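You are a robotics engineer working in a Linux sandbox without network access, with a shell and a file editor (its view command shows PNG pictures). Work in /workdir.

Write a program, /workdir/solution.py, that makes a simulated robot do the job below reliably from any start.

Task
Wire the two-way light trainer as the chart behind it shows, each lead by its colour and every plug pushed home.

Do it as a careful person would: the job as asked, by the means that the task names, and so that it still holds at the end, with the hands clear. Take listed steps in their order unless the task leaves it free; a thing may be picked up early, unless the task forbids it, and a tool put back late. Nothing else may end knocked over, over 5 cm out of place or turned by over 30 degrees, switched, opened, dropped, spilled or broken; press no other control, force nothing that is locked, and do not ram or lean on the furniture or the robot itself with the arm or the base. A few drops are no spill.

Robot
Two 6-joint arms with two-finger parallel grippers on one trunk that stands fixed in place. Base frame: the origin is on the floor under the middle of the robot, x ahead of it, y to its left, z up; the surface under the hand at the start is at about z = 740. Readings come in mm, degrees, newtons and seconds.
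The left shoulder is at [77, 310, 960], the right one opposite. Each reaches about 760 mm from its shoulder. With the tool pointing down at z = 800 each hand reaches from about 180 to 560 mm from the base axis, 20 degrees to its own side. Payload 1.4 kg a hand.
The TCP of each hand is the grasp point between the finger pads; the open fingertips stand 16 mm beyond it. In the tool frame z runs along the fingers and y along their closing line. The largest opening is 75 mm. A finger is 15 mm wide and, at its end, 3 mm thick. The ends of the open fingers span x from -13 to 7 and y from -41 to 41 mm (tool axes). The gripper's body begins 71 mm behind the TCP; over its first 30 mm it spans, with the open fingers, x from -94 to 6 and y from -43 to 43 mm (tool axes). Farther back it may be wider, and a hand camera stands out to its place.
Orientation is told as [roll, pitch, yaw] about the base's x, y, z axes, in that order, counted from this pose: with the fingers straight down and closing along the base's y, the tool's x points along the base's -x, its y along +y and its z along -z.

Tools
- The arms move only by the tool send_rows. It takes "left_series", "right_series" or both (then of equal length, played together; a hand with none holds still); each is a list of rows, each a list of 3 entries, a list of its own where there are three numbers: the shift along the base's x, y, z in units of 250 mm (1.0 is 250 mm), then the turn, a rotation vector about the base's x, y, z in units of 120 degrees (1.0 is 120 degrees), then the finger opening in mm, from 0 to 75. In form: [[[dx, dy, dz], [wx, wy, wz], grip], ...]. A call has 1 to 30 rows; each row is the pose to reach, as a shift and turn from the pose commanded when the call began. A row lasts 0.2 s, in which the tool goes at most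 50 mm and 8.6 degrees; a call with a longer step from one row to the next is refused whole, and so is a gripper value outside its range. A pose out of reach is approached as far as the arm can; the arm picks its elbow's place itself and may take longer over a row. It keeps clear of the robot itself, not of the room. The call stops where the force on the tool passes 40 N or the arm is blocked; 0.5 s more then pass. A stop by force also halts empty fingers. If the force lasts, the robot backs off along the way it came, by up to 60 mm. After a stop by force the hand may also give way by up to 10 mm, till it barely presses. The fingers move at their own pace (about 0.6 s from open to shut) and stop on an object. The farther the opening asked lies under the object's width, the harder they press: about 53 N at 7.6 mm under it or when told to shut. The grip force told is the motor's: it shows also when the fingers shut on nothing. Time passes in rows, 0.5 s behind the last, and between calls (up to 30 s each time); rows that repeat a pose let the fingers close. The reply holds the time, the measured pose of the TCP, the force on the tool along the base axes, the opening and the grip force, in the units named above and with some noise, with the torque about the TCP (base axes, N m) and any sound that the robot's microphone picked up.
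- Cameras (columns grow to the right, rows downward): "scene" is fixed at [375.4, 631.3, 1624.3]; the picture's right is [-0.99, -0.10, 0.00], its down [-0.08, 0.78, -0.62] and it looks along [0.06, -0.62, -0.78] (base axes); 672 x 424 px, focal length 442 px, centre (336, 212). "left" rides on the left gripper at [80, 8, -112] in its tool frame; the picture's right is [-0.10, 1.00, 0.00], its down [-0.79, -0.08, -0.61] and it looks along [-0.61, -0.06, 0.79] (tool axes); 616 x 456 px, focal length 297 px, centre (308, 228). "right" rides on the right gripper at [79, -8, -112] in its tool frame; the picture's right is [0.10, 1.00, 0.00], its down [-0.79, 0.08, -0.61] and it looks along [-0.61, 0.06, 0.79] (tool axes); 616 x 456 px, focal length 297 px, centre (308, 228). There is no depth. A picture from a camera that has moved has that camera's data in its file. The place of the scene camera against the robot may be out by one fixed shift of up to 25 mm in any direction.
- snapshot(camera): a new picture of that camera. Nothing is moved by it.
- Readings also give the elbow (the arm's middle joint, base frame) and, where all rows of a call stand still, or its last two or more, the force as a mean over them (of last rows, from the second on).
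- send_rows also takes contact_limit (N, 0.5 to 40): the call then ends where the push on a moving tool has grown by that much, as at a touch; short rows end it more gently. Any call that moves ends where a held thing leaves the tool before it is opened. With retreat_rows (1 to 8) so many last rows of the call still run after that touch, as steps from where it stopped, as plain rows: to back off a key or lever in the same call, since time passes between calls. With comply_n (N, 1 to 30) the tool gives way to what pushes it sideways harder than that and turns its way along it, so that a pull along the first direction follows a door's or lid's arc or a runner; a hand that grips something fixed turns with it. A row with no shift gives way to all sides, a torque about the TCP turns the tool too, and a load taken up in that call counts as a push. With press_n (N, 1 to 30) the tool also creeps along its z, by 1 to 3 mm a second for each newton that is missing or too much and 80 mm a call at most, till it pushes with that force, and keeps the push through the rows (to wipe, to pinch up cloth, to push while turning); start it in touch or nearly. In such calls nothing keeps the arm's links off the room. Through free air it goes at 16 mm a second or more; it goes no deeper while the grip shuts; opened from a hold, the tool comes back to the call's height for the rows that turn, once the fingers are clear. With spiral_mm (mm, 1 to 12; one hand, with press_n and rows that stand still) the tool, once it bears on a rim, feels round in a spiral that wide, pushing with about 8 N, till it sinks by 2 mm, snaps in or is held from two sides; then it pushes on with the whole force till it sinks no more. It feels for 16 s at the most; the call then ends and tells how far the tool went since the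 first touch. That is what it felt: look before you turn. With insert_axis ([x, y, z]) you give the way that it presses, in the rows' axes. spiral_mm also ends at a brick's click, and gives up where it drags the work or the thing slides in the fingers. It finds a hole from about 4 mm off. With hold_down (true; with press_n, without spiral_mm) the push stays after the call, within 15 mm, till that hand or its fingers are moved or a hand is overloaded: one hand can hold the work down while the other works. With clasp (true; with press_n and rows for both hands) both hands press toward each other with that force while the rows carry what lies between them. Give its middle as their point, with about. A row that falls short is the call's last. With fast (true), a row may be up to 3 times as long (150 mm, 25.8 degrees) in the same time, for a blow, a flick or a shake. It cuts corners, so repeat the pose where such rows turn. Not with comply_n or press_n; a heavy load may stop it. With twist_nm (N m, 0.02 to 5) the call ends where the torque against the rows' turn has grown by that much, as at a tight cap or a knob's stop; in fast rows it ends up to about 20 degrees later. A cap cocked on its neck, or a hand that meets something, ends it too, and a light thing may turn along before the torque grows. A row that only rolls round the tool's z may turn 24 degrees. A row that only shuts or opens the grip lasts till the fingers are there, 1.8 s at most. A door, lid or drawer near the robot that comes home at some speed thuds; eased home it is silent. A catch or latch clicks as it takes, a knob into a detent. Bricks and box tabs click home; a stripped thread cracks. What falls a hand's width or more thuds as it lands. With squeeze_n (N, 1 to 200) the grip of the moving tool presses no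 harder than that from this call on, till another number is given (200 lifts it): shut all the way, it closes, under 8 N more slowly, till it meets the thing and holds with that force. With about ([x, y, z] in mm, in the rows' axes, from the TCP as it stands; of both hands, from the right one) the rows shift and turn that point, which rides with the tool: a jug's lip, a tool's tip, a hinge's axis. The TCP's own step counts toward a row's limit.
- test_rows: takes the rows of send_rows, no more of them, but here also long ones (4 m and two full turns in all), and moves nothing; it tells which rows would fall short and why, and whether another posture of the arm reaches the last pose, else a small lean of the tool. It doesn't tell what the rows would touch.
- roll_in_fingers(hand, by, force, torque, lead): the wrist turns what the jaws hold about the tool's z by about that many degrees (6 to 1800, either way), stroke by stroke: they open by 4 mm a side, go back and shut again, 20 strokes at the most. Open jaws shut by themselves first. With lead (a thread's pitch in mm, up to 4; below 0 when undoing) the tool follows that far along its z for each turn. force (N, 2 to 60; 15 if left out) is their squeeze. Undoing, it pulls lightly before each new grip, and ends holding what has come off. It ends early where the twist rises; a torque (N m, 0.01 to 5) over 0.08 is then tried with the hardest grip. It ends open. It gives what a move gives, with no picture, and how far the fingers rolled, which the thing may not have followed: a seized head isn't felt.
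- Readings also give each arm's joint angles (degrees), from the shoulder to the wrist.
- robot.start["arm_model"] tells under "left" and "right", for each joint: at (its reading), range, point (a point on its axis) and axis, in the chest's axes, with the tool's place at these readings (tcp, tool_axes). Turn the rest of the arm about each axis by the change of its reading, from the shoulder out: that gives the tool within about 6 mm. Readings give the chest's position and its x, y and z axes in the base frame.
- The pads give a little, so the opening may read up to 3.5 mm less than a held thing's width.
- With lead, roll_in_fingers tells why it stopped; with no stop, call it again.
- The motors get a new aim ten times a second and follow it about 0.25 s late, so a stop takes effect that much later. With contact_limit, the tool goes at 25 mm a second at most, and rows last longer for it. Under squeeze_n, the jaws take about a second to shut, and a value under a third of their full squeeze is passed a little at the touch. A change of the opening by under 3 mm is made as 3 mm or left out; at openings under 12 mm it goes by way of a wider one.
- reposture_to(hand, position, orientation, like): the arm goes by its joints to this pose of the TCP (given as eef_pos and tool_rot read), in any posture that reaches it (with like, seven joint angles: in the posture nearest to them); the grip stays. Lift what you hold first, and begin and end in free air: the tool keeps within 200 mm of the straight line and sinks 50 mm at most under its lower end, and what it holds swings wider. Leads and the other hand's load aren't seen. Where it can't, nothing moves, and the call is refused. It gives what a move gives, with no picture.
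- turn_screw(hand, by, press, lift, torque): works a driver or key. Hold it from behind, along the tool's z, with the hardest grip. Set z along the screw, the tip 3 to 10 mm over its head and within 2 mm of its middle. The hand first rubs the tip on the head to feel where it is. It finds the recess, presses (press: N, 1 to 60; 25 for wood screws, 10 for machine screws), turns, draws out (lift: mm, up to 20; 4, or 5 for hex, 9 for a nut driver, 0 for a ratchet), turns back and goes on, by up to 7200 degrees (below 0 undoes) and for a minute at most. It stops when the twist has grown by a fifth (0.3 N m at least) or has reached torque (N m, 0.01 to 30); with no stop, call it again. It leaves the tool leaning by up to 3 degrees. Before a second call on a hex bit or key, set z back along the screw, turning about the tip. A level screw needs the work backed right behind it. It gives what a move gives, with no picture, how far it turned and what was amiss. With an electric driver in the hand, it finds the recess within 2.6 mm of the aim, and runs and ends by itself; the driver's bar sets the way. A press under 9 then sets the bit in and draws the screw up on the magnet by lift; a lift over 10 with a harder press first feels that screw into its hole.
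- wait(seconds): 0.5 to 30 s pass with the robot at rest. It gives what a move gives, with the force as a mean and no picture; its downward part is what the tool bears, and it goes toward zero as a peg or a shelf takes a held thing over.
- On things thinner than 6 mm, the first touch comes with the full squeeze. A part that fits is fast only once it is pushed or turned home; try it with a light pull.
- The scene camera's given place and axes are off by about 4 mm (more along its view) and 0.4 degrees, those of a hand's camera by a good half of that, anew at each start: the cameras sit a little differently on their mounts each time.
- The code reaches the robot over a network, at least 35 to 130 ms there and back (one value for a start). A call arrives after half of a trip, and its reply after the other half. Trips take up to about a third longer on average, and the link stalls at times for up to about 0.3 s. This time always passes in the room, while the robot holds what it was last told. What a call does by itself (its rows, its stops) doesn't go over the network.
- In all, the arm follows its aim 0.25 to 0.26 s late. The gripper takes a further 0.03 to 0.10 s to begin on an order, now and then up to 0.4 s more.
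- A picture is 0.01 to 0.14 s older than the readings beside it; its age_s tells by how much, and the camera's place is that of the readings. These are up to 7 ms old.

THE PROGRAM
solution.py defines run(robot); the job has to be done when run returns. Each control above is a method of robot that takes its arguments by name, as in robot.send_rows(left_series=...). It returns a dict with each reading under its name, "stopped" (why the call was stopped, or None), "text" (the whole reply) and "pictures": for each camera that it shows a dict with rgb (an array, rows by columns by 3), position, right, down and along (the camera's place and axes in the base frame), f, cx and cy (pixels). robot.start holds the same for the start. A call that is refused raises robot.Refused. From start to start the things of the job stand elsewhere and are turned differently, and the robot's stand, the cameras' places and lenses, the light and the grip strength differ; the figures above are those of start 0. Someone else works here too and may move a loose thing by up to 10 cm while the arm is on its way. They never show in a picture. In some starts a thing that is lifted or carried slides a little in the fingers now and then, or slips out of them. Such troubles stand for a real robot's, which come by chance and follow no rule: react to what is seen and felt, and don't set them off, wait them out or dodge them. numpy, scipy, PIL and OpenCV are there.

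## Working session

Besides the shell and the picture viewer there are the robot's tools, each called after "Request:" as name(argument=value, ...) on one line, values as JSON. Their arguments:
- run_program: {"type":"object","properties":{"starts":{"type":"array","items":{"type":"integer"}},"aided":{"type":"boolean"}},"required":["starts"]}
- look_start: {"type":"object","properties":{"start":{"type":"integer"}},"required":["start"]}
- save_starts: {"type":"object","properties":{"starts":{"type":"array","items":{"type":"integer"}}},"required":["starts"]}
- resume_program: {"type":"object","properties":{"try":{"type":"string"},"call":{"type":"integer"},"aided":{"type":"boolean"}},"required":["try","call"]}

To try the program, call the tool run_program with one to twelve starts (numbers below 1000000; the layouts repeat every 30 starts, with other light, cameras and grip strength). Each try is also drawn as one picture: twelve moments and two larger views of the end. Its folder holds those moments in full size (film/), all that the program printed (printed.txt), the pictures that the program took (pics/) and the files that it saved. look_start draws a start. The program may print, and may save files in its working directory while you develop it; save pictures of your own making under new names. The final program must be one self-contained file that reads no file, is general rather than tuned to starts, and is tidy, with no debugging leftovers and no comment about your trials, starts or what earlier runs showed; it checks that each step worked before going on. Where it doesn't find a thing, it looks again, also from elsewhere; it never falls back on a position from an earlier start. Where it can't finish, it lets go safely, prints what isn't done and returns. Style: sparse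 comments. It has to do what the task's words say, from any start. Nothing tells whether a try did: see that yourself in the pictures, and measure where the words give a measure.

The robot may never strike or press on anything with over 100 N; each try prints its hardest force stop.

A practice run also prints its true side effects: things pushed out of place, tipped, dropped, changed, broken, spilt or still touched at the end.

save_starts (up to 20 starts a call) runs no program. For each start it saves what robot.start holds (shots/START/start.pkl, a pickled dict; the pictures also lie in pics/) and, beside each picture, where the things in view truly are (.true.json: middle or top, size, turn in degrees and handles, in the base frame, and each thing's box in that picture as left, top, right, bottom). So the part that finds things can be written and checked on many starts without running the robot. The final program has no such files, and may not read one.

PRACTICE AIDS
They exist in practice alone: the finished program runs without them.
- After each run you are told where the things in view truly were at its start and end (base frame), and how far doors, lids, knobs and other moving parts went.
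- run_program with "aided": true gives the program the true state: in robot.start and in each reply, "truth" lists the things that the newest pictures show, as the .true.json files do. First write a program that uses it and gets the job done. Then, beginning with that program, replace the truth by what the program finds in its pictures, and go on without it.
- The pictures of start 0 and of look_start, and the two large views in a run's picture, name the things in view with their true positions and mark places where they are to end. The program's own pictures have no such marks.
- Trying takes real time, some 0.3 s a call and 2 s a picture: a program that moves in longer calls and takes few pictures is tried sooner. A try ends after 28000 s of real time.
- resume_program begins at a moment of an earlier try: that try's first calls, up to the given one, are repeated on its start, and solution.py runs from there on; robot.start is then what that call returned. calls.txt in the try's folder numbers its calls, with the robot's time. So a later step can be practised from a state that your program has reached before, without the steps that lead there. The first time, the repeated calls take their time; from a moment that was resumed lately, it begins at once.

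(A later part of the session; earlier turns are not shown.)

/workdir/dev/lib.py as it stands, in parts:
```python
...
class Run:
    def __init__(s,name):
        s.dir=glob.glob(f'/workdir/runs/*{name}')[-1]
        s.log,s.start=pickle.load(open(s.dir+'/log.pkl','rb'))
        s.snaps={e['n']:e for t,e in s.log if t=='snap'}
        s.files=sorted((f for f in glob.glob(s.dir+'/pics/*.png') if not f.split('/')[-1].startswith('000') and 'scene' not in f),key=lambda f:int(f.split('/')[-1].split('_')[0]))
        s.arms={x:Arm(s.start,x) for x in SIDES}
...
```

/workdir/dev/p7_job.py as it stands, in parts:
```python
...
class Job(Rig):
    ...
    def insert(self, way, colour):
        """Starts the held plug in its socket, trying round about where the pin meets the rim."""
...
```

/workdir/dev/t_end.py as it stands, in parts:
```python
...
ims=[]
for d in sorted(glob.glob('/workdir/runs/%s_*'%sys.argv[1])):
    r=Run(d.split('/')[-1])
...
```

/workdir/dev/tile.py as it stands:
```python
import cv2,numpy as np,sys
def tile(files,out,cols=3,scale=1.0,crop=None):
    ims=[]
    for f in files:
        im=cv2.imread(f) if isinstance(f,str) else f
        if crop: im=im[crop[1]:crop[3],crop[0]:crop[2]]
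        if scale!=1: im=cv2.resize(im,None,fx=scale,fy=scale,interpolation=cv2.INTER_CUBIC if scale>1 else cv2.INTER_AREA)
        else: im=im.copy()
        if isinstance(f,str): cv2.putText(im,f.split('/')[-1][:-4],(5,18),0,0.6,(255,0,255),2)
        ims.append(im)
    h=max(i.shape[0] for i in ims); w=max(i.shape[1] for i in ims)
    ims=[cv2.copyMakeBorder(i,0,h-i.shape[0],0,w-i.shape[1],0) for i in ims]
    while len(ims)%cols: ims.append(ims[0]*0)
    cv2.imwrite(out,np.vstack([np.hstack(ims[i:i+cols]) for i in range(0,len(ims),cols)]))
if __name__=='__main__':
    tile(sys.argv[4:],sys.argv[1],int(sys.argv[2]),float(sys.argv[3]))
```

View /workdir/dev/t.png

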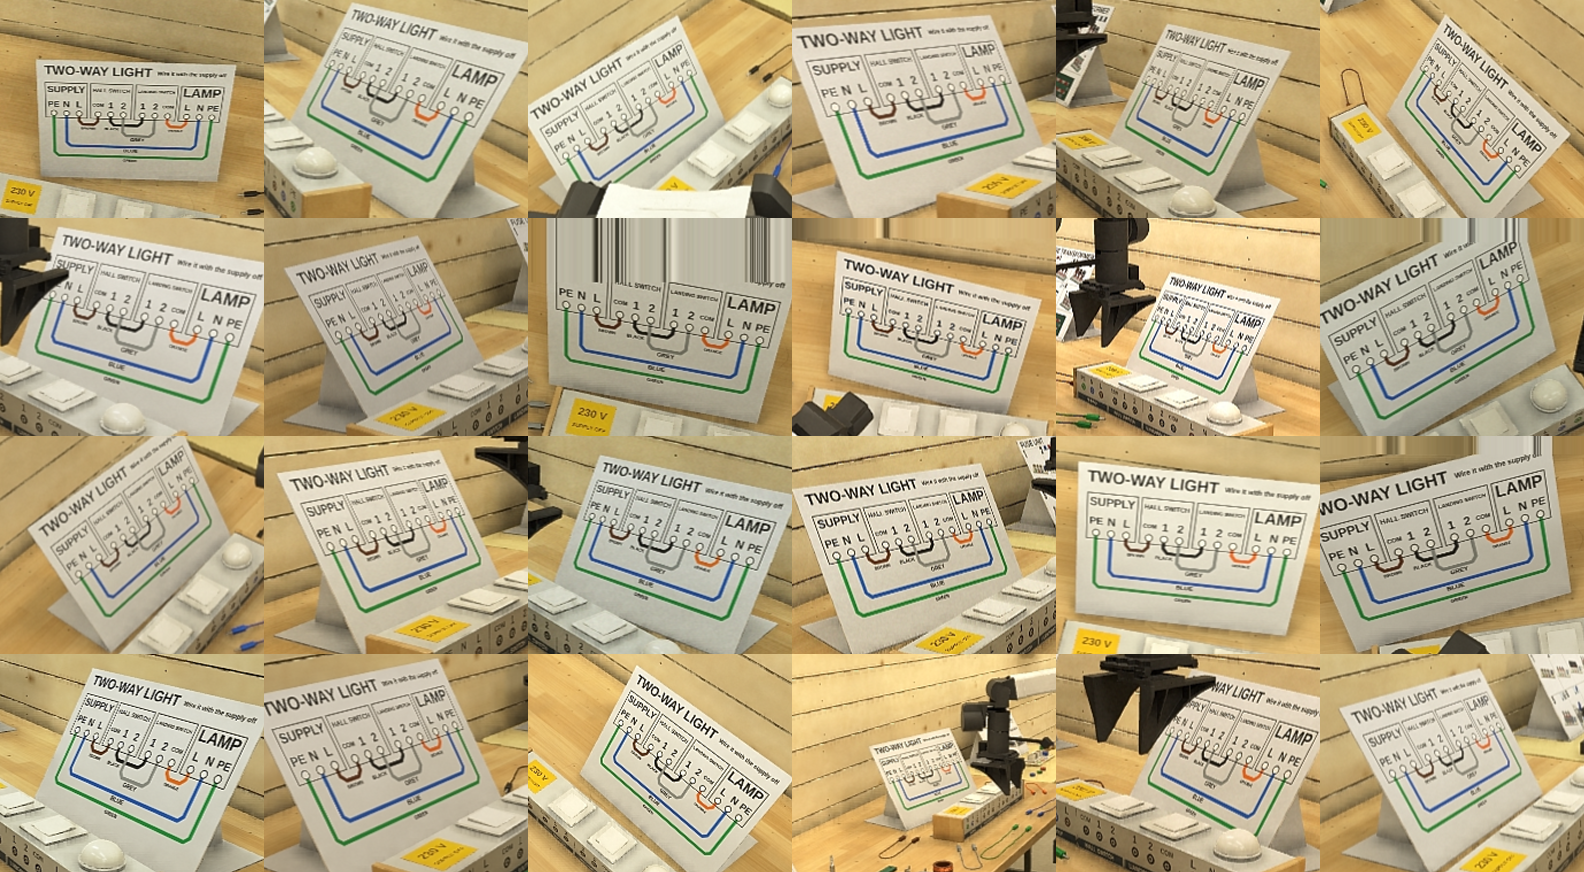

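Request:
run_program(starts=[334,335,336,337,338,339,340,341,342,343,344,345])

```text
start 334: the program ran to its end; ended at 1217 s after 768 calls; force stops 1, the hardest at 40 N; side effects: none; picture: runs/048_start334/film.png
truly, at the start (base frame, mm): brown patch lead middle [520.0, 260.0, 743.0]; brown plug middle [575.0, 171.0, 746.0], turned -159.0 degrees; brown plug middle [533.0, 155.0, 746.0], turned -167.0 degrees; black patch lead middle [628.0, -616.0, 743.0]; black plug middle [601.0, -513.0, 746.0], turned 2.0 degrees; black plug middle [647.0, -512.0, 746.0], turned 2.0 degrees; grey patch lead middle [465.0, 185.0, 744.0]; grey plug middle [452.0, 79.0, 746.0], turned 158.0 degrees; grey plug middle [407.0, 96.0, 746.0], turned 162.0 degrees; orange patch lead middle [456.0, -632.0, 743.0]; orange plug middle [409.0, -538.0, 746.0], turned 14.0 degrees; orange plug middle [454.0, -527.0, 746.0], turned 14.0 degrees; blue patch lead middle [321.0, -440.0, 742.0]; blue plug middle [376.0, -295.0, 746.0], turned -29.0 degrees; blue plug middle [416.0, -318.0, 746.0], turned -29.0 degrees; green patch lead middle [413.0, 131.0, 742.0]
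truly, at the end (base frame, mm): brown patch lead middle [363.0, -44.0, 761.0]; brown plug middle [463.0, -17.0, 780.0], turned -91.0 degrees; brown plug middle [463.0, -71.0, 780.0], turned -90.0 degrees; black patch lead middle [367.0, -147.0, 778.0]; black plug middle [463.0, -197.0, 780.0], turned -90.0 degrees; black plug middle [463.0, -107.0, 780.0], turned -58.0 degrees; grey patch lead middle [375.0, -204.0, 764.0]; grey plug middle [463.0, -143.0, 780.0], turned -97.0 degrees; grey plug middle [463.0, -233.0, 780.0], turned -90.0 degrees; orange patch lead middle [365.0, -295.0, 770.0]; orange plug middle [463.0, -323.0, 780.0], turned -31.0 degrees; orange plug middle [463.0, -269.0, 780.0], turned -90.0 degrees; blue patch lead middle [374.0, -188.0, 754.0]; blue plug middle [463.0, 19.0, 780.0], turned -90.0 degrees; blue plug middle [463.0, -359.0, 780.0], turned -90.0 degrees; green patch lead middle [376.0, -166.0, 764.0]
All plugs are home.

start 335: the program ran to its end; ended at 1082 s after 657 calls; force stops 1, the hardest at 40 N; side effects: none; picture: runs/048_start335/film.png
truly, at the start (base frame, mm): brown patch lead middle [484.0, 402.0, 743.0]; brown plug middle [560.0, 328.0, 746.0], turned -147.0 degrees; brown plug middle [521.0, 303.0, 746.0], turned -147.0 degrees; black patch lead middle [569.0, -442.0, 743.0]; black plug middle [519.0, -348.0, 746.0], turned 15.0 degrees; black plug middle [564.0, -336.0, 746.0], turned 15.0 degrees; grey patch lead middle [384.0, 319.0, 744.0]; grey plug middle [404.0, 215.0, 746.0], turned 178.0 degrees; grey plug middle [358.0, 218.0, 746.0], turned 178.0 degrees; orange patch lead middle [495.0, -449.0, 743.0]; orange plug middle [427.0, -368.0, 746.0], turned 27.0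 degrees; orange plug middle [468.0, -347.0, 746.0], turned 27.0 degrees; blue patch lead middle [355.0, -350.0, 742.0]; blue plug middle [384.0, -198.0, 746.0], turned -19.0 degrees; blue plug middle [428.0, -213.0, 746.0], turned -19.0 degrees; green patch lead middle [403.0, 314.0, 742.0]
truly, at the end (base frame, mm): brown patch lead middle [363.0, 106.0, 762.0]; brown plug middle [463.0, 133.0, 780.0], turned -90.0 degrees; brown plug middle [463.0, 79.0, 780.0], turned -90.0 degrees; black patch lead middle [364.0, 7.0, 765.0]; black plug middle [463.0, 43.0, 780.0], turned -90.0 degrees; black plug middle [463.0, -47.0, 780.0], turned -90.0 degrees; grey patch lead middle [364.0, -36.0, 761.0]; grey plug middle [463.0, 7.0, 780.0], turned -90.0 degrees; grey plug middle [463.0, -83.0, 780.0], turned -90.0 degrees; orange patch lead middle [365.0, -150.0, 768.0]; orange plug middle [463.0, -173.0, 780.0], turned 156.0 degrees; orange plug middle [463.0, -119.0, 780.0], turned -90.0 degrees; blue patch lead middle [357.0, -24.0, 754.0]; blue plug middle [463.0, 169.0, 780.0], turned -90.0 degrees; blue plug middle [463.0, -209.0, 780.0], turned -90.0 degrees; green patch lead middle [354.0, -18.0, 755.0]
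All plugs are home.

start 336: the program ran to its end; ended at 1693 s after 1043 calls; force stops 3, the hardest at 40 N; side effects: none; picture: runs/048_start336/film.png
truly, at the start (base frame, mm): brown patch lead middle [586.0, 376.0, 743.0]; brown plug middle [602.0, 272.0, 746.0], turned 176.0 degrees; brown plug middle [556.0, 275.0, 746.0], turned 176.0 degrees; black patch lead middle [674.0, -492.0, 743.0]; black plug middle [621.0, -400.0, 746.0], turned 17.0 degrees; black plug middle [665.0, -387.0, 746.0], turned 17.0 degrees; grey patch lead middle [397.0, 302.0, 744.0]; grey plug middle [471.0, 222.0, 747.0], turned -149.0 degrees; grey plug middle [428.0, 203.0, 746.0], turned -149.0 degrees; orange patch lead middle [435.0, -395.0, 743.0]; orange plug middle [413.0, -292.0, 746.0], turned 0.0 degrees; orange plug middle [459.0, -292.0, 746.0], turned 0.0 degrees; blue patch lead middle [383.0, -283.0, 742.0]; blue plug middle [396.0, -131.0, 746.0], turned -10.0 degrees; blue plug middle [442.0, -139.0, 746.0], turned -10.0 degrees; green patch lead middle [428.0, 226.0, 742.0]
truly, at the end (base frame, mm): brown patch lead middle [363.0, 55.0, 762.0]; brown plug middle [463.0, 83.0, 780.0], turned -90.0 degrees; brown plug middle [463.0, 29.0, 780.0], turned -90.0 degrees; black patch lead middle [368.0, -47.0, 769.0]; black plug middle [463.0, -97.0, 780.0], turned -90.0 degrees; black plug middle [463.0, -7.0, 780.0], turned 148.0 degrees; grey patch lead middle [368.0, -83.0, 769.0]; grey plug middle [463.0, -43.0, 780.0], turned 170.0 degrees; grey plug middle [463.0, -133.0, 780.0], turned 90.0 degrees; orange patch lead middle [367.0, -194.0, 791.0]; orange plug middle [463.0, -223.0, 780.0], turned -90.0 degrees; orange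 plug middle [463.0, -169.0, 780.0], turned 10.0 degrees; blue patch lead middle [357.0, -68.0, 757.0]; blue plug middle [463.0, 119.0, 780.0], turned -90.0 degrees; blue plug middle [463.0, -259.0, 780.0], turned -90.0 degrees; green patch lead middle [360.0, -67.0, 761.0]
All plugs are home.

start 337: the program ran to its end; ended at 1132 s after 719 calls; force stops 0; side effects: none; picture: runs/048_start337/film.png
truly, at the start (base frame, mm): brown patch lead middle [639.0, 460.0, 743.0]; black patch lead middle [537.0, -435.0, 743.0]; black plug middle [500.0, -336.0, 746.0], turned 8.0 degrees; black plug middle [545.0, -329.0, 746.0], turned 8.0 degrees; grey patch lead middle [446.0, 441.0, 743.0]; grey plug middle [481.0, 341.0, 746.0], turned -173.0 degrees; grey plug middle [436.0, 336.0, 746.0], turned -173.0 degrees; orange patch lead middle [373.0, -404.0, 743.0]; orange plug middle [372.0, -298.0, 746.0], turned -12.0 degrees; orange plug middle [417.0, -309.0, 746.0], turned -11.0 degrees; blue patch lead middle [368.0, -364.0, 743.0]; blue plug middle [388.0, -210.0, 746.0], turned -15.0 degrees; blue plug middle [433.0, -223.0, 746.0], turned -16.0 degrees; green patch lead middle [392.0, 398.0, 742.0]; green plug middle [420.0, 230.0, 746.0], turned 154.0 degrees; green plug middle [378.0, 250.0, 746.0], turned 154.0 degrees
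truly, at the end (base frame, mm): brown patch lead middle [363.0, 156.0, 762.0]; brown plug middle [463.0, 183.0, 780.0], turned -90.0 degrees; brown plug middle [463.0, 129.0, 780.0], turned -90.0 degrees; black patch lead middle [364.0, 55.0, 762.0]; black plug middle [463.0, 93.0, 780.0], turned -90.0 degrees; black plug middle [462.0, 3.0, 780.0], turned -90.0 degrees; grey patch lead middle [363.0, 12.0, 762.0]; grey plug middle [463.0, 57.0, 780.0], turned -90.0 degrees; grey plug middle [463.0, -33.0, 780.0], turned -90.0 degrees; orange patch lead middle [382.0, -81.0, 797.0]; orange plug middle [463.0, -69.0, 780.0], turned -90.0 degrees; orange plug middle [463.0, -123.0, 780.0], turned -90.0 degrees; blue patch lead middle [373.0, 14.0, 757.0]; blue plug middle [463.0, -159.0, 780.0], turned -90.0 degrees; green patch lead middle [387.0, 41.0, 764.0]; green plug middle [463.0, 255.0, 780.0], turned -90.0 degrees
All plugs are home.

start 338: the program ran to its end; ended at 1286 s after 816 calls; force stops 0; side effects: none; picture: runs/048_start338/film.png
truly, at the start (base frame, mm): brown patch lead middle [598.0, 356.0, 743.0]; brown plug middle [524.0, 280.0, 746.0], turned 148.0 degrees; black patch lead middle [660.0, -461.0, 743.0]; black plug middle [641.0, -357.0, 746.0], turned -3.0 degrees; black plug middle [687.0, -359.0, 746.0], turned -3.0 degrees; grey patch lead middle [358.0, 274.0, 744.0]; grey plug middle [413.0, 186.0, 746.0], turned -165.0 degrees; grey plug middle [368.0, 166.0, 746.0], turned -160.0 degrees; orange patch lead middle [375.0, -406.0, 743.0]; orange plug middle [415.0, -309.0, 746.0], turned -35.0 degrees; orange plug middle [453.0, -335.0, 746.0], turned -35.0 degrees; blue patch lead middle [425.0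, -266.0, 745.0]; blue plug middle [377.0, -126.0, 746.0], turned 20.0 degrees; blue plug middle [421.0, -110.0, 746.0], turned 20.0 degrees; green patch lead middle [407.0, 268.0, 742.0]; green plug middle [430.0, 99.0, 746.0], turned -179.0 degrees
truly, at the end (base frame, mm): brown patch lead middle [363.0, 58.0, 770.0]; brown plug middle [463.0, 29.0, 780.0], turned -90.0 degrees; brown plug middle [463.0, 83.0, 780.0], turned 90.0 degrees; black patch lead middle [368.0, -51.0, 769.0]; black plug middle [463.0, -97.0, 780.0], turned -90.0 degrees; black plug middle [463.0, -7.0, 780.0], turned 72.0 degrees; grey patch lead middle [370.0, -80.0, 764.0]; grey plug middle [462.0, -133.0, 780.0], turned -90.0 degrees; grey plug middle [463.0, -43.0, 780.0], turned 90.0 degrees; orange patch lead middle [366.0, -199.0, 769.0]; orange plug middle [463.0, -223.0, 780.0], turned -120.0 degrees; orange plug middle [463.0, -169.0, 780.0], turned -90.0 degrees; blue patch lead middle [402.0, -72.0, 775.0]; blue plug middle [463.0, 119.0, 780.0], turned -90.0 degrees; blue plug middle [463.0, -259.0, 780.0], turned 90.0 degrees; green patch lead middle [372.0, -80.0, 759.0]
All plugs are home.

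start 339: the program ran to its end; ended at 1033 s after 664 calls; force stops 0; side effects: none; picture: runs/048_start339/film.png
truly, at the start (base frame, mm): brown patch lead middle [573.0, 340.0, 744.0]; brown plug middle [569.0, 243.0, 746.0], turned -166.0 degrees; black patch lead middle [543.0, -560.0, 743.0]; black plug middle [583.0, -462.0, 746.0], turned -35.0 degrees; black plug middle [620.0, -488.0, 746.0], turned -35.0 degrees; grey patch lead middle [518.0, 332.0, 744.0]; grey plug middle [517.0, 232.0, 746.0], turned 166.0 degrees; grey plug middle [479.0, 230.0, 746.0], turned 170.0 degrees; orange patch lead middle [452.0, -582.0, 743.0]; orange plug middle [415.0, -484.0, 746.0], turned 8.0 degrees; orange plug middle [461.0, -477.0, 746.0], turned 8.0 degrees; blue patch lead middle [443.0, -334.0, 742.0]; blue plug middle [408.0, -190.0, 746.0], turned 18.0 degrees; blue plug middle [452.0, -176.0, 746.0], turned 18.0 degrees; green patch lead middle [397.0, 237.0, 742.0]; green plug middle [442.0, 73.0, 746.0], turned -172.0 degrees
truly, at the end (base frame, mm): brown patch lead middle [365.0, 3.0, 769.0]; brown plug middle [463.0, 33.0, 780.0], turned -25.0 degrees; brown plug middle [463.0, -21.0, 780.0], turned 90.0 degrees; black patch lead middle [363.0, -102.0, 763.0]; black plug middle [463.0, -57.0, 780.0], turned -90.0 degrees; black plug middle [463.0, -147.0, 780.0], turned -90.0 degrees; grey patch lead middle [363.0, -137.0, 764.0]; grey plug middle [463.0, -93.0, 780.0], turned -90.0 degrees; grey plug middle [463.0, -183.0, 780.0], turned -90.0 degrees; orange patch lead middle [365.0, -248.0, 772.0]; orange plug middle [463.0, -273.0, 780.0], turned 26.0 degrees; orange plug middle [463.0, -219.0, 780.0],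 turned -90.0 degrees; blue patch lead middle [357.0, -129.0, 757.0]; blue plug middle [463.0, 69.0, 780.0], turned -90.0 degrees; blue plug middle [463.0, -309.0, 780.0], turned -90.0 degrees; green patch lead middle [357.0, -121.0, 755.0]
All plugs are home.

start 340: the program ran to its end; ended at 1253 s after 735 calls; force stops 0; side effects: none; picture: runs/048_start340/film.png
truly, at the start (base frame, mm): brown patch lead middle [529.0, 379.0, 743.0]; brown plug middle [568.0, 281.0, 746.0], turned -171.0 degrees; brown plug middle [523.0, 274.0, 746.0], turned -171.0 degrees; black patch lead middle [608.0, -481.0, 743.0]; black plug middle [549.0, -394.0, 746.0], turned 21.0 degrees; grey patch lead middle [371.0, 333.0, 744.0]; grey plug middle [453.0, 261.0, 746.0], turned -142.0 degrees; grey plug middle [416.0, 242.0, 746.0], turned -142.0 degrees; orange patch lead middle [449.0, -454.0, 743.0]; orange plug middle [434.0, -349.0, 746.0], turned -4.0 degrees; orange plug middle [480.0, -353.0, 746.0], turned -4.0 degrees; blue patch lead middle [294.0, -343.0, 738.0]; blue plug middle [356.0, -202.0, 746.0], turned -32.0 degrees; blue plug middle [395.0, -226.0, 746.0], turned -32.0 degrees; green patch lead middle [341.0, 261.0, 743.0]; green plug middle [428.0, 115.0, 746.0], turned -157.0 degrees
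truly, at the end (base frame, mm): brown patch lead middle [365.0, 108.0, 768.0]; brown plug middle [463.0, 79.0, 780.0], turned -90.0 degrees; brown plug middle [463.0, 133.0, 780.0], turned -151.0 degrees; black patch lead middle [368.0, 0.0, 769.0]; black plug middle [463.0, -47.0, 780.0], turned -90.0 degrees; black plug middle [463.0, 43.0, 780.0], turned 58.0 degrees; grey patch lead middle [372.0, -39.0, 763.0]; grey plug middle [462.0, -83.0, 780.0], turned -90.0 degrees; grey plug middle [463.0, 7.0, 780.0], turned -90.0 degrees; orange patch lead middle [365.0, -150.0, 767.0]; orange plug middle [463.0, -173.0, 780.0], turned -7.0 degrees; orange plug middle [463.0, -119.0, 780.0], turned -90.0 degrees; blue patch lead middle [373.0, -16.0, 754.0]; blue plug middle [463.0, 169.0, 780.0], turned -90.0 degrees; blue plug middle [463.0, -209.0, 780.0], turned -90.0 degrees; green patch lead middle [360.0, -23.0, 764.0]
All plugs are home.

start 341: the program ran to its end; ended at 1142 s after 713 calls; force stops 0; side effects: none; picture: runs/048_start341/film.png
truly, at the start (base frame, mm): brown patch lead middle [666.0, 328.0, 743.0]; brown plug middle [648.0, 224.0, 746.0], turned 158.0 degrees; brown plug middle [606.0, 241.0, 746.0], turned 158.0 degrees; black patch lead middle [647.0, -479.0, 743.0]; black plug middle [647.0, -373.0, 746.0], turned -13.0 degrees; black plug middle [692.0, -383.0, 746.0], turned -13.0 degrees; grey patch lead middle [433.0, 354.0, 743.0]; grey plug middle [510.0, 281.0, 746.0], turned -146.0 degrees; grey plug middle [472.0, 256.0, 746.0], turned -146.0 degrees; orange patch lead middle [439.0, -465.0, 744.0]; orange plug middle [420.0, -362.0, 746.0], turned -1.0 degrees; orange plug middle [465.0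, -363.0, 746.0], turned -3.0 degrees; blue patch lead middle [465.0, -366.0, 742.0]; blue plug middle [436.0, -214.0, 746.0], turned 3.0 degrees; blue plug middle [482.0, -212.0, 746.0], turned 3.0 degrees; green patch lead middle [350.0, 215.0, 740.0]
truly, at the end (base frame, mm): brown patch lead middle [413.0, 56.0, 762.0]; brown plug middle [513.0, 83.0, 780.0], turned -90.0 degrees; brown plug middle [513.0, 29.0, 780.0], turned -90.0 degrees; black patch lead middle [417.0, -51.0, 759.0]; black plug middle [513.0, -7.0, 780.0], turned -90.0 degrees; black plug middle [513.0, -97.0, 780.0], turned -90.0 degrees; grey patch lead middle [418.0, -88.0, 770.0]; grey plug middle [513.0, -133.0, 780.0], turned -75.0 degrees; grey plug middle [513.0, -43.0, 780.0], turned -90.0 degrees; orange patch lead middle [420.0, -174.0, 761.0]; orange plug middle [513.0, -169.0, 780.0], turned -90.0 degrees; orange plug middle [513.0, -223.0, 780.0], turned -90.0 degrees; blue patch lead middle [410.0, -82.0, 756.0]; blue plug middle [513.0, 119.0, 780.0], turned -90.0 degrees; blue plug middle [513.0, -259.0, 780.0], turned -90.0 degrees; green patch lead middle [403.0, -72.0, 758.0]
All plugs are home.

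start 342: the program ran to its end; ended at 858 s after 546 calls; force stops 0; side effects: none; picture: runs/048_start342/film.png
truly, at the start (base frame, mm): brown patch lead middle [520.0, 289.0, 743.0]; brown plug middle [515.0, 186.0, 746.0], turned -172.0 degrees; black patch lead middle [640.0, -575.0, 743.0]; black plug middle [586.0, -484.0, 746.0], turned 18.0 degrees; black plug middle [630.0, -470.0, 746.0], turned 18.0 degrees; grey patch lead middle [479.0, 314.0, 744.0]; grey plug middle [456.0, 211.0, 746.0], turned 156.0 degrees; grey plug middle [414.0, 231.0, 746.0], turned 154.0 degrees; orange patch lead middle [373.0, -534.0, 743.0]; orange plug middle [417.0, -438.0, 746.0], turned -37.0 degrees; orange plug middle [453.0, -466.0, 746.0], turned -37.0 degrees; blue patch lead middle [427.0, -439.0, 744.0]; blue plug middle [377.0, -294.0, 746.0], turned 11.0 degrees; blue plug middle [422.0, -286.0, 746.0], turned 11.0 degrees; green patch lead middle [310.0, 206.0, 740.0]; green plug middle [423.0, 80.0, 746.0], turned -146.0 degrees
truly, at the end (base frame, mm): brown patch lead middle [363.0, 5.0, 762.0]; brown plug middle [463.0, 33.0, 780.0], turned -90.0 degrees; brown plug middle [463.0, -21.0, 780.0], turned -90.0 degrees; black patch lead middle [366.0, -120.0, 766.0]; black plug middle [462.0, -57.0, 780.0], turned -90.0 degrees; black plug middle [463.0, -147.0, 780.0], turned -90.0 degrees; grey patch lead middle [367.0, -136.0, 768.0]; grey plug middle [463.0, -183.0, 780.0], turned 23.0 degrees; grey plug middle [463.0, -93.0, 780.0], turned -90.0 degrees; orange patch lead middle [367.0, -235.0, 772.0]; orange plug middle [463.0, -273.0, 780.0], turned -90.0 degrees; orange plug middle [463.0, -219.0, 780.0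], turned -136.0 degrees; blue patch lead middle [353.0, -125.0, 755.0]; blue plug middle [463.0, 69.0, 780.0], turned -90.0 degrees; blue plug middle [463.0, -309.0, 780.0], turned -90.0 degrees; green patch lead middle [356.0, -119.0, 755.0]
All plugs are home.

start 343: the program ran to its end; ended at 1156 s after 721 calls; force stops 0; side effects: none; picture: runs/048_start343/film.png
truly, at the start (base frame, mm): brown patch lead middle [565.0, 474.0, 743.0]; brown plug middle [630.0, 391.0, 746.0], turned -155.0 degrees; brown plug middle [588.0, 371.0, 746.0], turned -155.0 degrees; black patch lead middle [709.0, -398.0, 743.0]; black plug middle [670.0, -300.0, 746.0], turned 9.0 degrees; black plug middle [715.0, -292.0, 746.0], turned 9.0 degrees; grey patch lead middle [396.0, 416.0, 743.0]; grey plug middle [410.0, 311.0, 746.0], turned 175.0 degrees; grey plug middle [364.0, 315.0, 746.0], turned 175.0 degrees; orange patch lead middle [523.0, -390.0, 743.0]; orange plug middle [473.0, -295.0, 746.0], turned 18.0 degrees; orange plug middle [518.0, -286.0, 746.0], turned 15.0 degrees; blue patch lead middle [496.0, -352.0, 744.0]; blue plug middle [427.0, -259.0, 746.0], turned 2.0 degrees; blue plug middle [442.0, -181.0, 746.0], turned 21.0 degrees; green patch lead middle [404.0, 261.0, 744.0]
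truly, at the end (base frame, mm): brown patch lead middle [413.0, 155.0, 762.0]; brown plug middle [513.0, 183.0, 780.0], turned -89.0 degrees; brown plug middle [513.0, 129.0, 780.0], turned -90.0 degrees; black patch lead middle [413.0, 45.0, 765.0]; black plug middle [513.0, 93.0, 780.0], turned -90.0 degrees; black plug middle [513.0, 3.0, 780.0], turned -90.0 degrees; grey patch lead middle [425.0, 6.0, 760.0]; grey plug middle [513.0, -33.0, 780.0], turned -105.0 degrees; grey plug middle [513.0, 57.0, 780.0], turned -90.0 degrees; orange patch lead middle [413.0, -91.0, 762.0]; orange plug middle [513.0, -69.0, 780.0], turned -90.0 degrees; orange plug middle [513.0, -123.0, 780.0], turned -90.0 degrees; blue patch lead middle [415.0, 21.0, 762.0]; blue plug middle [513.0, -159.0, 780.0], turned -90.0 degrees; blue plug middle [513.0, 219.0, 780.0], turned -89.0 degrees; green patch lead middle [401.0, 34.0, 757.0]
All plugs are home.

start 344: the program ran to its end; ended at 1123 s after 689 calls; force stops 0; side effects: none; picture: runs/048_start344/film.png
truly, at the start (base frame, mm): brown patch lead middle [666.0, 442.0, 743.0]; brown plug middle [655.0, 337.0, 746.0], turned 161.0 degrees; brown plug middle [612.0, 351.0, 746.0], turned 161.0 degrees; black patch lead middle [644.0, -457.0, 743.0]; black plug middle [643.0, -351.0, 746.0], turned -12.0 degrees; black plug middle [688.0, -361.0, 746.0], turned -12.0 degrees; grey patch lead middle [569.0, 385.0, 743.0]; grey plug middle [607.0, 287.0, 746.0], turned -172.0 degrees; grey plug middle [561.0, 280.0, 746.0], turned -172.0 degrees; orange patch lead middle [554.0, -424.0, 745.0]; orange plug middle [491.0, -340.0, 746.0], turned 25.0 degrees; orange plug middle [533.0,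 -319.0, 746.0], turned 24.0 degrees; blue patch lead middle [532.0, -388.0, 743.0]; blue plug middle [430.0, -271.0, 746.0], turned 34.0 degrees; blue plug middle [469.0, -246.0, 746.0], turned 34.0 degrees; green patch lead middle [439.0, 305.0, 742.0]
truly, at the end (base frame, mm): brown patch lead middle [413.0, 106.0, 762.0]; brown plug middle [513.0, 133.0, 780.0], turned -90.0 degrees; brown plug middle [513.0, 79.0, 780.0], turned -90.0 degrees; black patch lead middle [414.0, -6.0, 763.0]; black plug middle [513.0, -47.0, 780.0], turned 90.0 degrees; black plug middle [513.0, 43.0, 780.0], turned 90.0 degrees; grey patch lead middle [413.0, -38.0, 762.0]; grey plug middle [513.0, 7.0, 780.0], turned -90.0 degrees; grey plug middle [513.0, -83.0, 780.0], turned -90.0 degrees; orange patch lead middle [415.0, -134.0, 761.0]; orange plug middle [513.0, -119.0, 780.0], turned -90.0 degrees; orange plug middle [513.0, -173.0, 780.0], turned -90.0 degrees; blue patch lead middle [436.0, -21.0, 762.0]; blue plug middle [513.0, 169.0, 780.0], turned -90.0 degrees; blue plug middle [513.0, -209.0, 780.0], turned -90.0 degrees; green patch lead middle [421.0, -5.0, 760.0]
All plugs are home.

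start 345: the program ran to its end; ended at 3281 s after 2118 calls; force stops 0; side effects: none; picture: runs/048_start345/film.png
truly, at the start (base frame, mm): brown patch lead middle [614.0, 423.0, 744.0]; brown plug middle [684.0, 344.0, 746.0], turned -151.0 degrees; brown plug middle [644.0, 322.0, 746.0], turned -152.0 degrees; black patch lead middle [618.0, -432.0, 743.0]; black plug middle [574.0, -336.0, 746.0], turned 12.0 degrees; black plug middle [619.0, -327.0, 746.0], turned 12.0 degrees; grey patch lead middle [514.0, 359.0, 743.0]; grey plug middle [509.0, 254.0, 746.0], turned 162.0 degrees; grey plug middle [464.0, 265.0, 746.0], turned 166.0 degrees; orange patch lead middle [538.0, -489.0, 743.0]; orange plug middle [487.0, -396.0, 746.0], turned 16.0 degrees; orange plug middle [531.0, -383.0, 746.0], turned 16.0 degrees; blue patch lead middle [419.0, -331.0, 742.0]; blue plug middle [417.0, -176.0, 746.0], turned -8.0 degrees; blue plug middle [462.0, -182.0, 746.0], turned -8.0 degrees; green patch lead middle [519.0, 328.0, 743.0]
truly, at the end (base frame, mm): brown patch lead middle [425.0, 77.0, 755.0]; brown plug middle [452.0, -43.0, 748.0], turned 72.0 degrees; brown plug middle [453.0, 197.0, 748.0], turned 12.0 degrees; black patch lead middle [431.0, 34.0, 773.0]; black plug middle [513.0, 43.0, 780.0], turned -90.0 degrees; black plug middle [513.0, -47.0, 780.0], turned -90.0 degrees; grey patch lead middle [429.0, -23.0, 766.0]; grey plug middle [513.0, 7.0, 780.0], turned -90.0 degrees; grey plug middle [513.0, -83.0, 780.0], turned -90.0 degrees; orange patch lead middle [415.0, -152.0, 780.0]; orange plug middle [513.0, -173.0, 780.0], turned -106.0 degrees; orange plug middle [513.0, -119.0, 780.0], turned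 -90.0 degrees; blue patch lead middle [435.0, 7.0, 765.0]; blue plug middle [512.0, 169.0, 780.0], turned -90.0 degrees; blue plug middle [513.0, -209.0, 780.0], turned -90.0 degrees; green patch lead middle [438.0, -1.0, 768.0]
Not done: brown to socket 3, brown to socket 4
```

```bash
cd /workdir/dev && mkdir -p old/b48 && cp p[1-9]*_*.py ../solution.py old/b48/ && cat ../runs/048_start345/pics/$(ls ../runs/048_start345/pics | grep json | sort -n | tail -1); echo; cat > t_end2.py <<'E'
# t_end2.py batch : the four last review pictures of each start (any build)
import sys,glob,cv2,os,numpy as np
from tile import tile
ims=[]
for d in sorted(glob.glob('/workdir/runs/%s_*'%sys.argv[1])):
    fs=sorted(glob.glob(d+'/pics/*.png'),key=lambda f:int(os.path.basename(f).split('_')[0]))[-4:]
    for f in (fs[0],fs[3]):
        im=cv2.imread(f)[::-1,::-1]
        im=im[90:330,170:450].copy()
        cv2.putText(im,f"{d[-3:]} {os.path.basename(f)[:-4]}",(3,15),0,0.5,(255,0,255),2); ims.append(im)
tile(ims,'t.png',6,1.0)
E
python3 t_end2.py 048
```

```text
{"position": [369.6, -215.4, 943.9], "right": [-0.0775, 0.9961, -0.0424], "down": [0.4947, 0.0754, 0.8657], "along": [0.8656, 0.0461, -0.4987], "f": 296.8, "cx": 308.0, "cy": 228.0, "age_s": 0.048}
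```

View /workdir/dev/t.png

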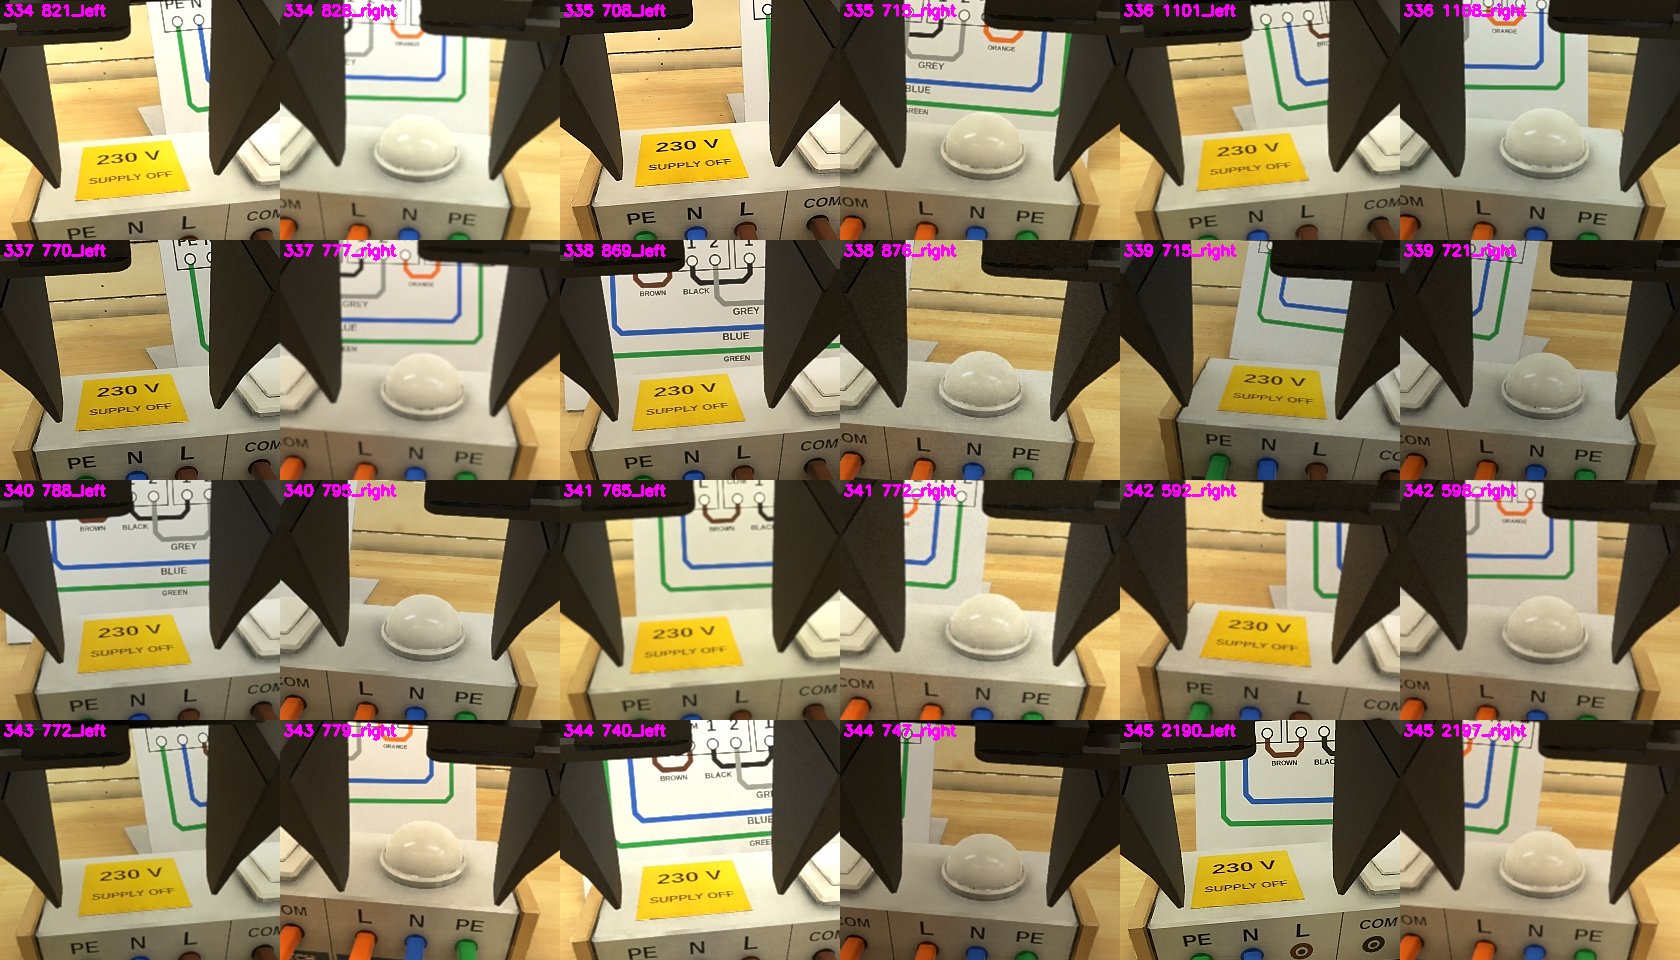

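View /workdir/runs/048_start345/film.png

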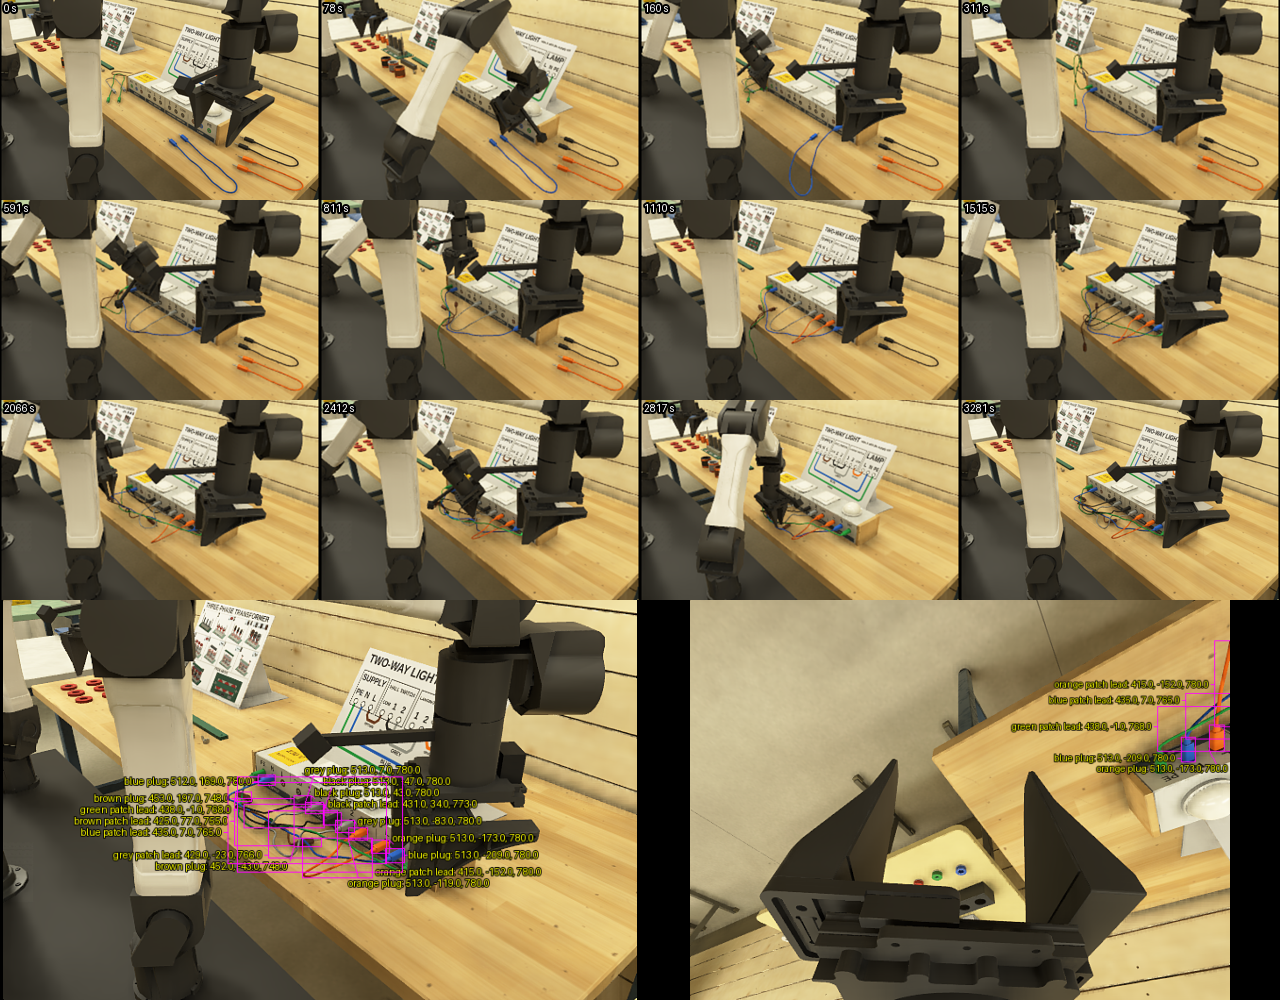

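```bash
cd /workdir/dev && sed -i 's/im=im\[90:330,170:450\]/im=im[280:430,180:440]/' t_end2.py && python3 t_end2.py 048 && head -c 900 ../runs/048_start345/calls.txt; ls ../runs/048_start345/pics/*.png | wc -l; python3 - <<'E'
import sys,glob,cv2,os,re,numpy as np
sys.path.insert(0,'/workdir/dev')
from tile import tile
d='/workdir/runs/048_start345'
fs=sorted(glob.glob(d+'/pics/*.png'),key=lambda f:int(os.path.basename(f).split('_')[0]))
ims=[]
for f in fs[13:73]:
    im=cv2.imread(f)[::-1,::-1].copy()
    cv2.putText(im,os.path.basename(f)[:-4],(3,35),0,1.2,(255,0,255),3); ims.append(im)
tile(ims,'/workdir/dev/t2.png',8,0.38)
E
```

```text
1 3.0 s send_rows
2 3.1 s snapshot
3 7.0 s send_rows
4 7.1 s snapshot
5 12.0 s send_rows
6 12.1 s snapshot
7 14.2 s send_rows
8 14.3 s snapshot
9 16.3 s send_rows
10 16.4 s snapshot
11 20.6 s send_rows
12 23.4 s send_rows
13 23.5 s snapshot
14 27.1 s send_rows
15 27.2 s snapshot
16 32.0 s send_rows
17 32.1 s snapshot
18 34.1 s send_rows
19 34.2 s snapshot
20 36.2 s send_rows
21 36.3 s snapshot
22 38.3 s send_rows
23 38.4 s snapshot
24 40.4 s send_rows
25 40.5 s snapshot
26 43.6 s send_rows
27 43.8 s snapshot
28 46.0 s send_rows
29 47.8 s send_rows
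30 47.9 s snapshot
31 50.1 s send_rows
32 52.4 s send_rows
33 52.5 s snapshot
34 55.0 s send_rows
35 57.5 s send_rows
36 57.6 s snapshot
37 61.4 s send_rows
38 63.8 s send_rows
39 63.9 s snapshot
40 67.5 s send_rows
41 68.5 s send_rows
42 68.6 s snapshot
43 70.7 s send_rows
44 72.7 s send_rows
45 74.6 s send_rows
46 75.6 s send_rows
47 75.7 s s485
```

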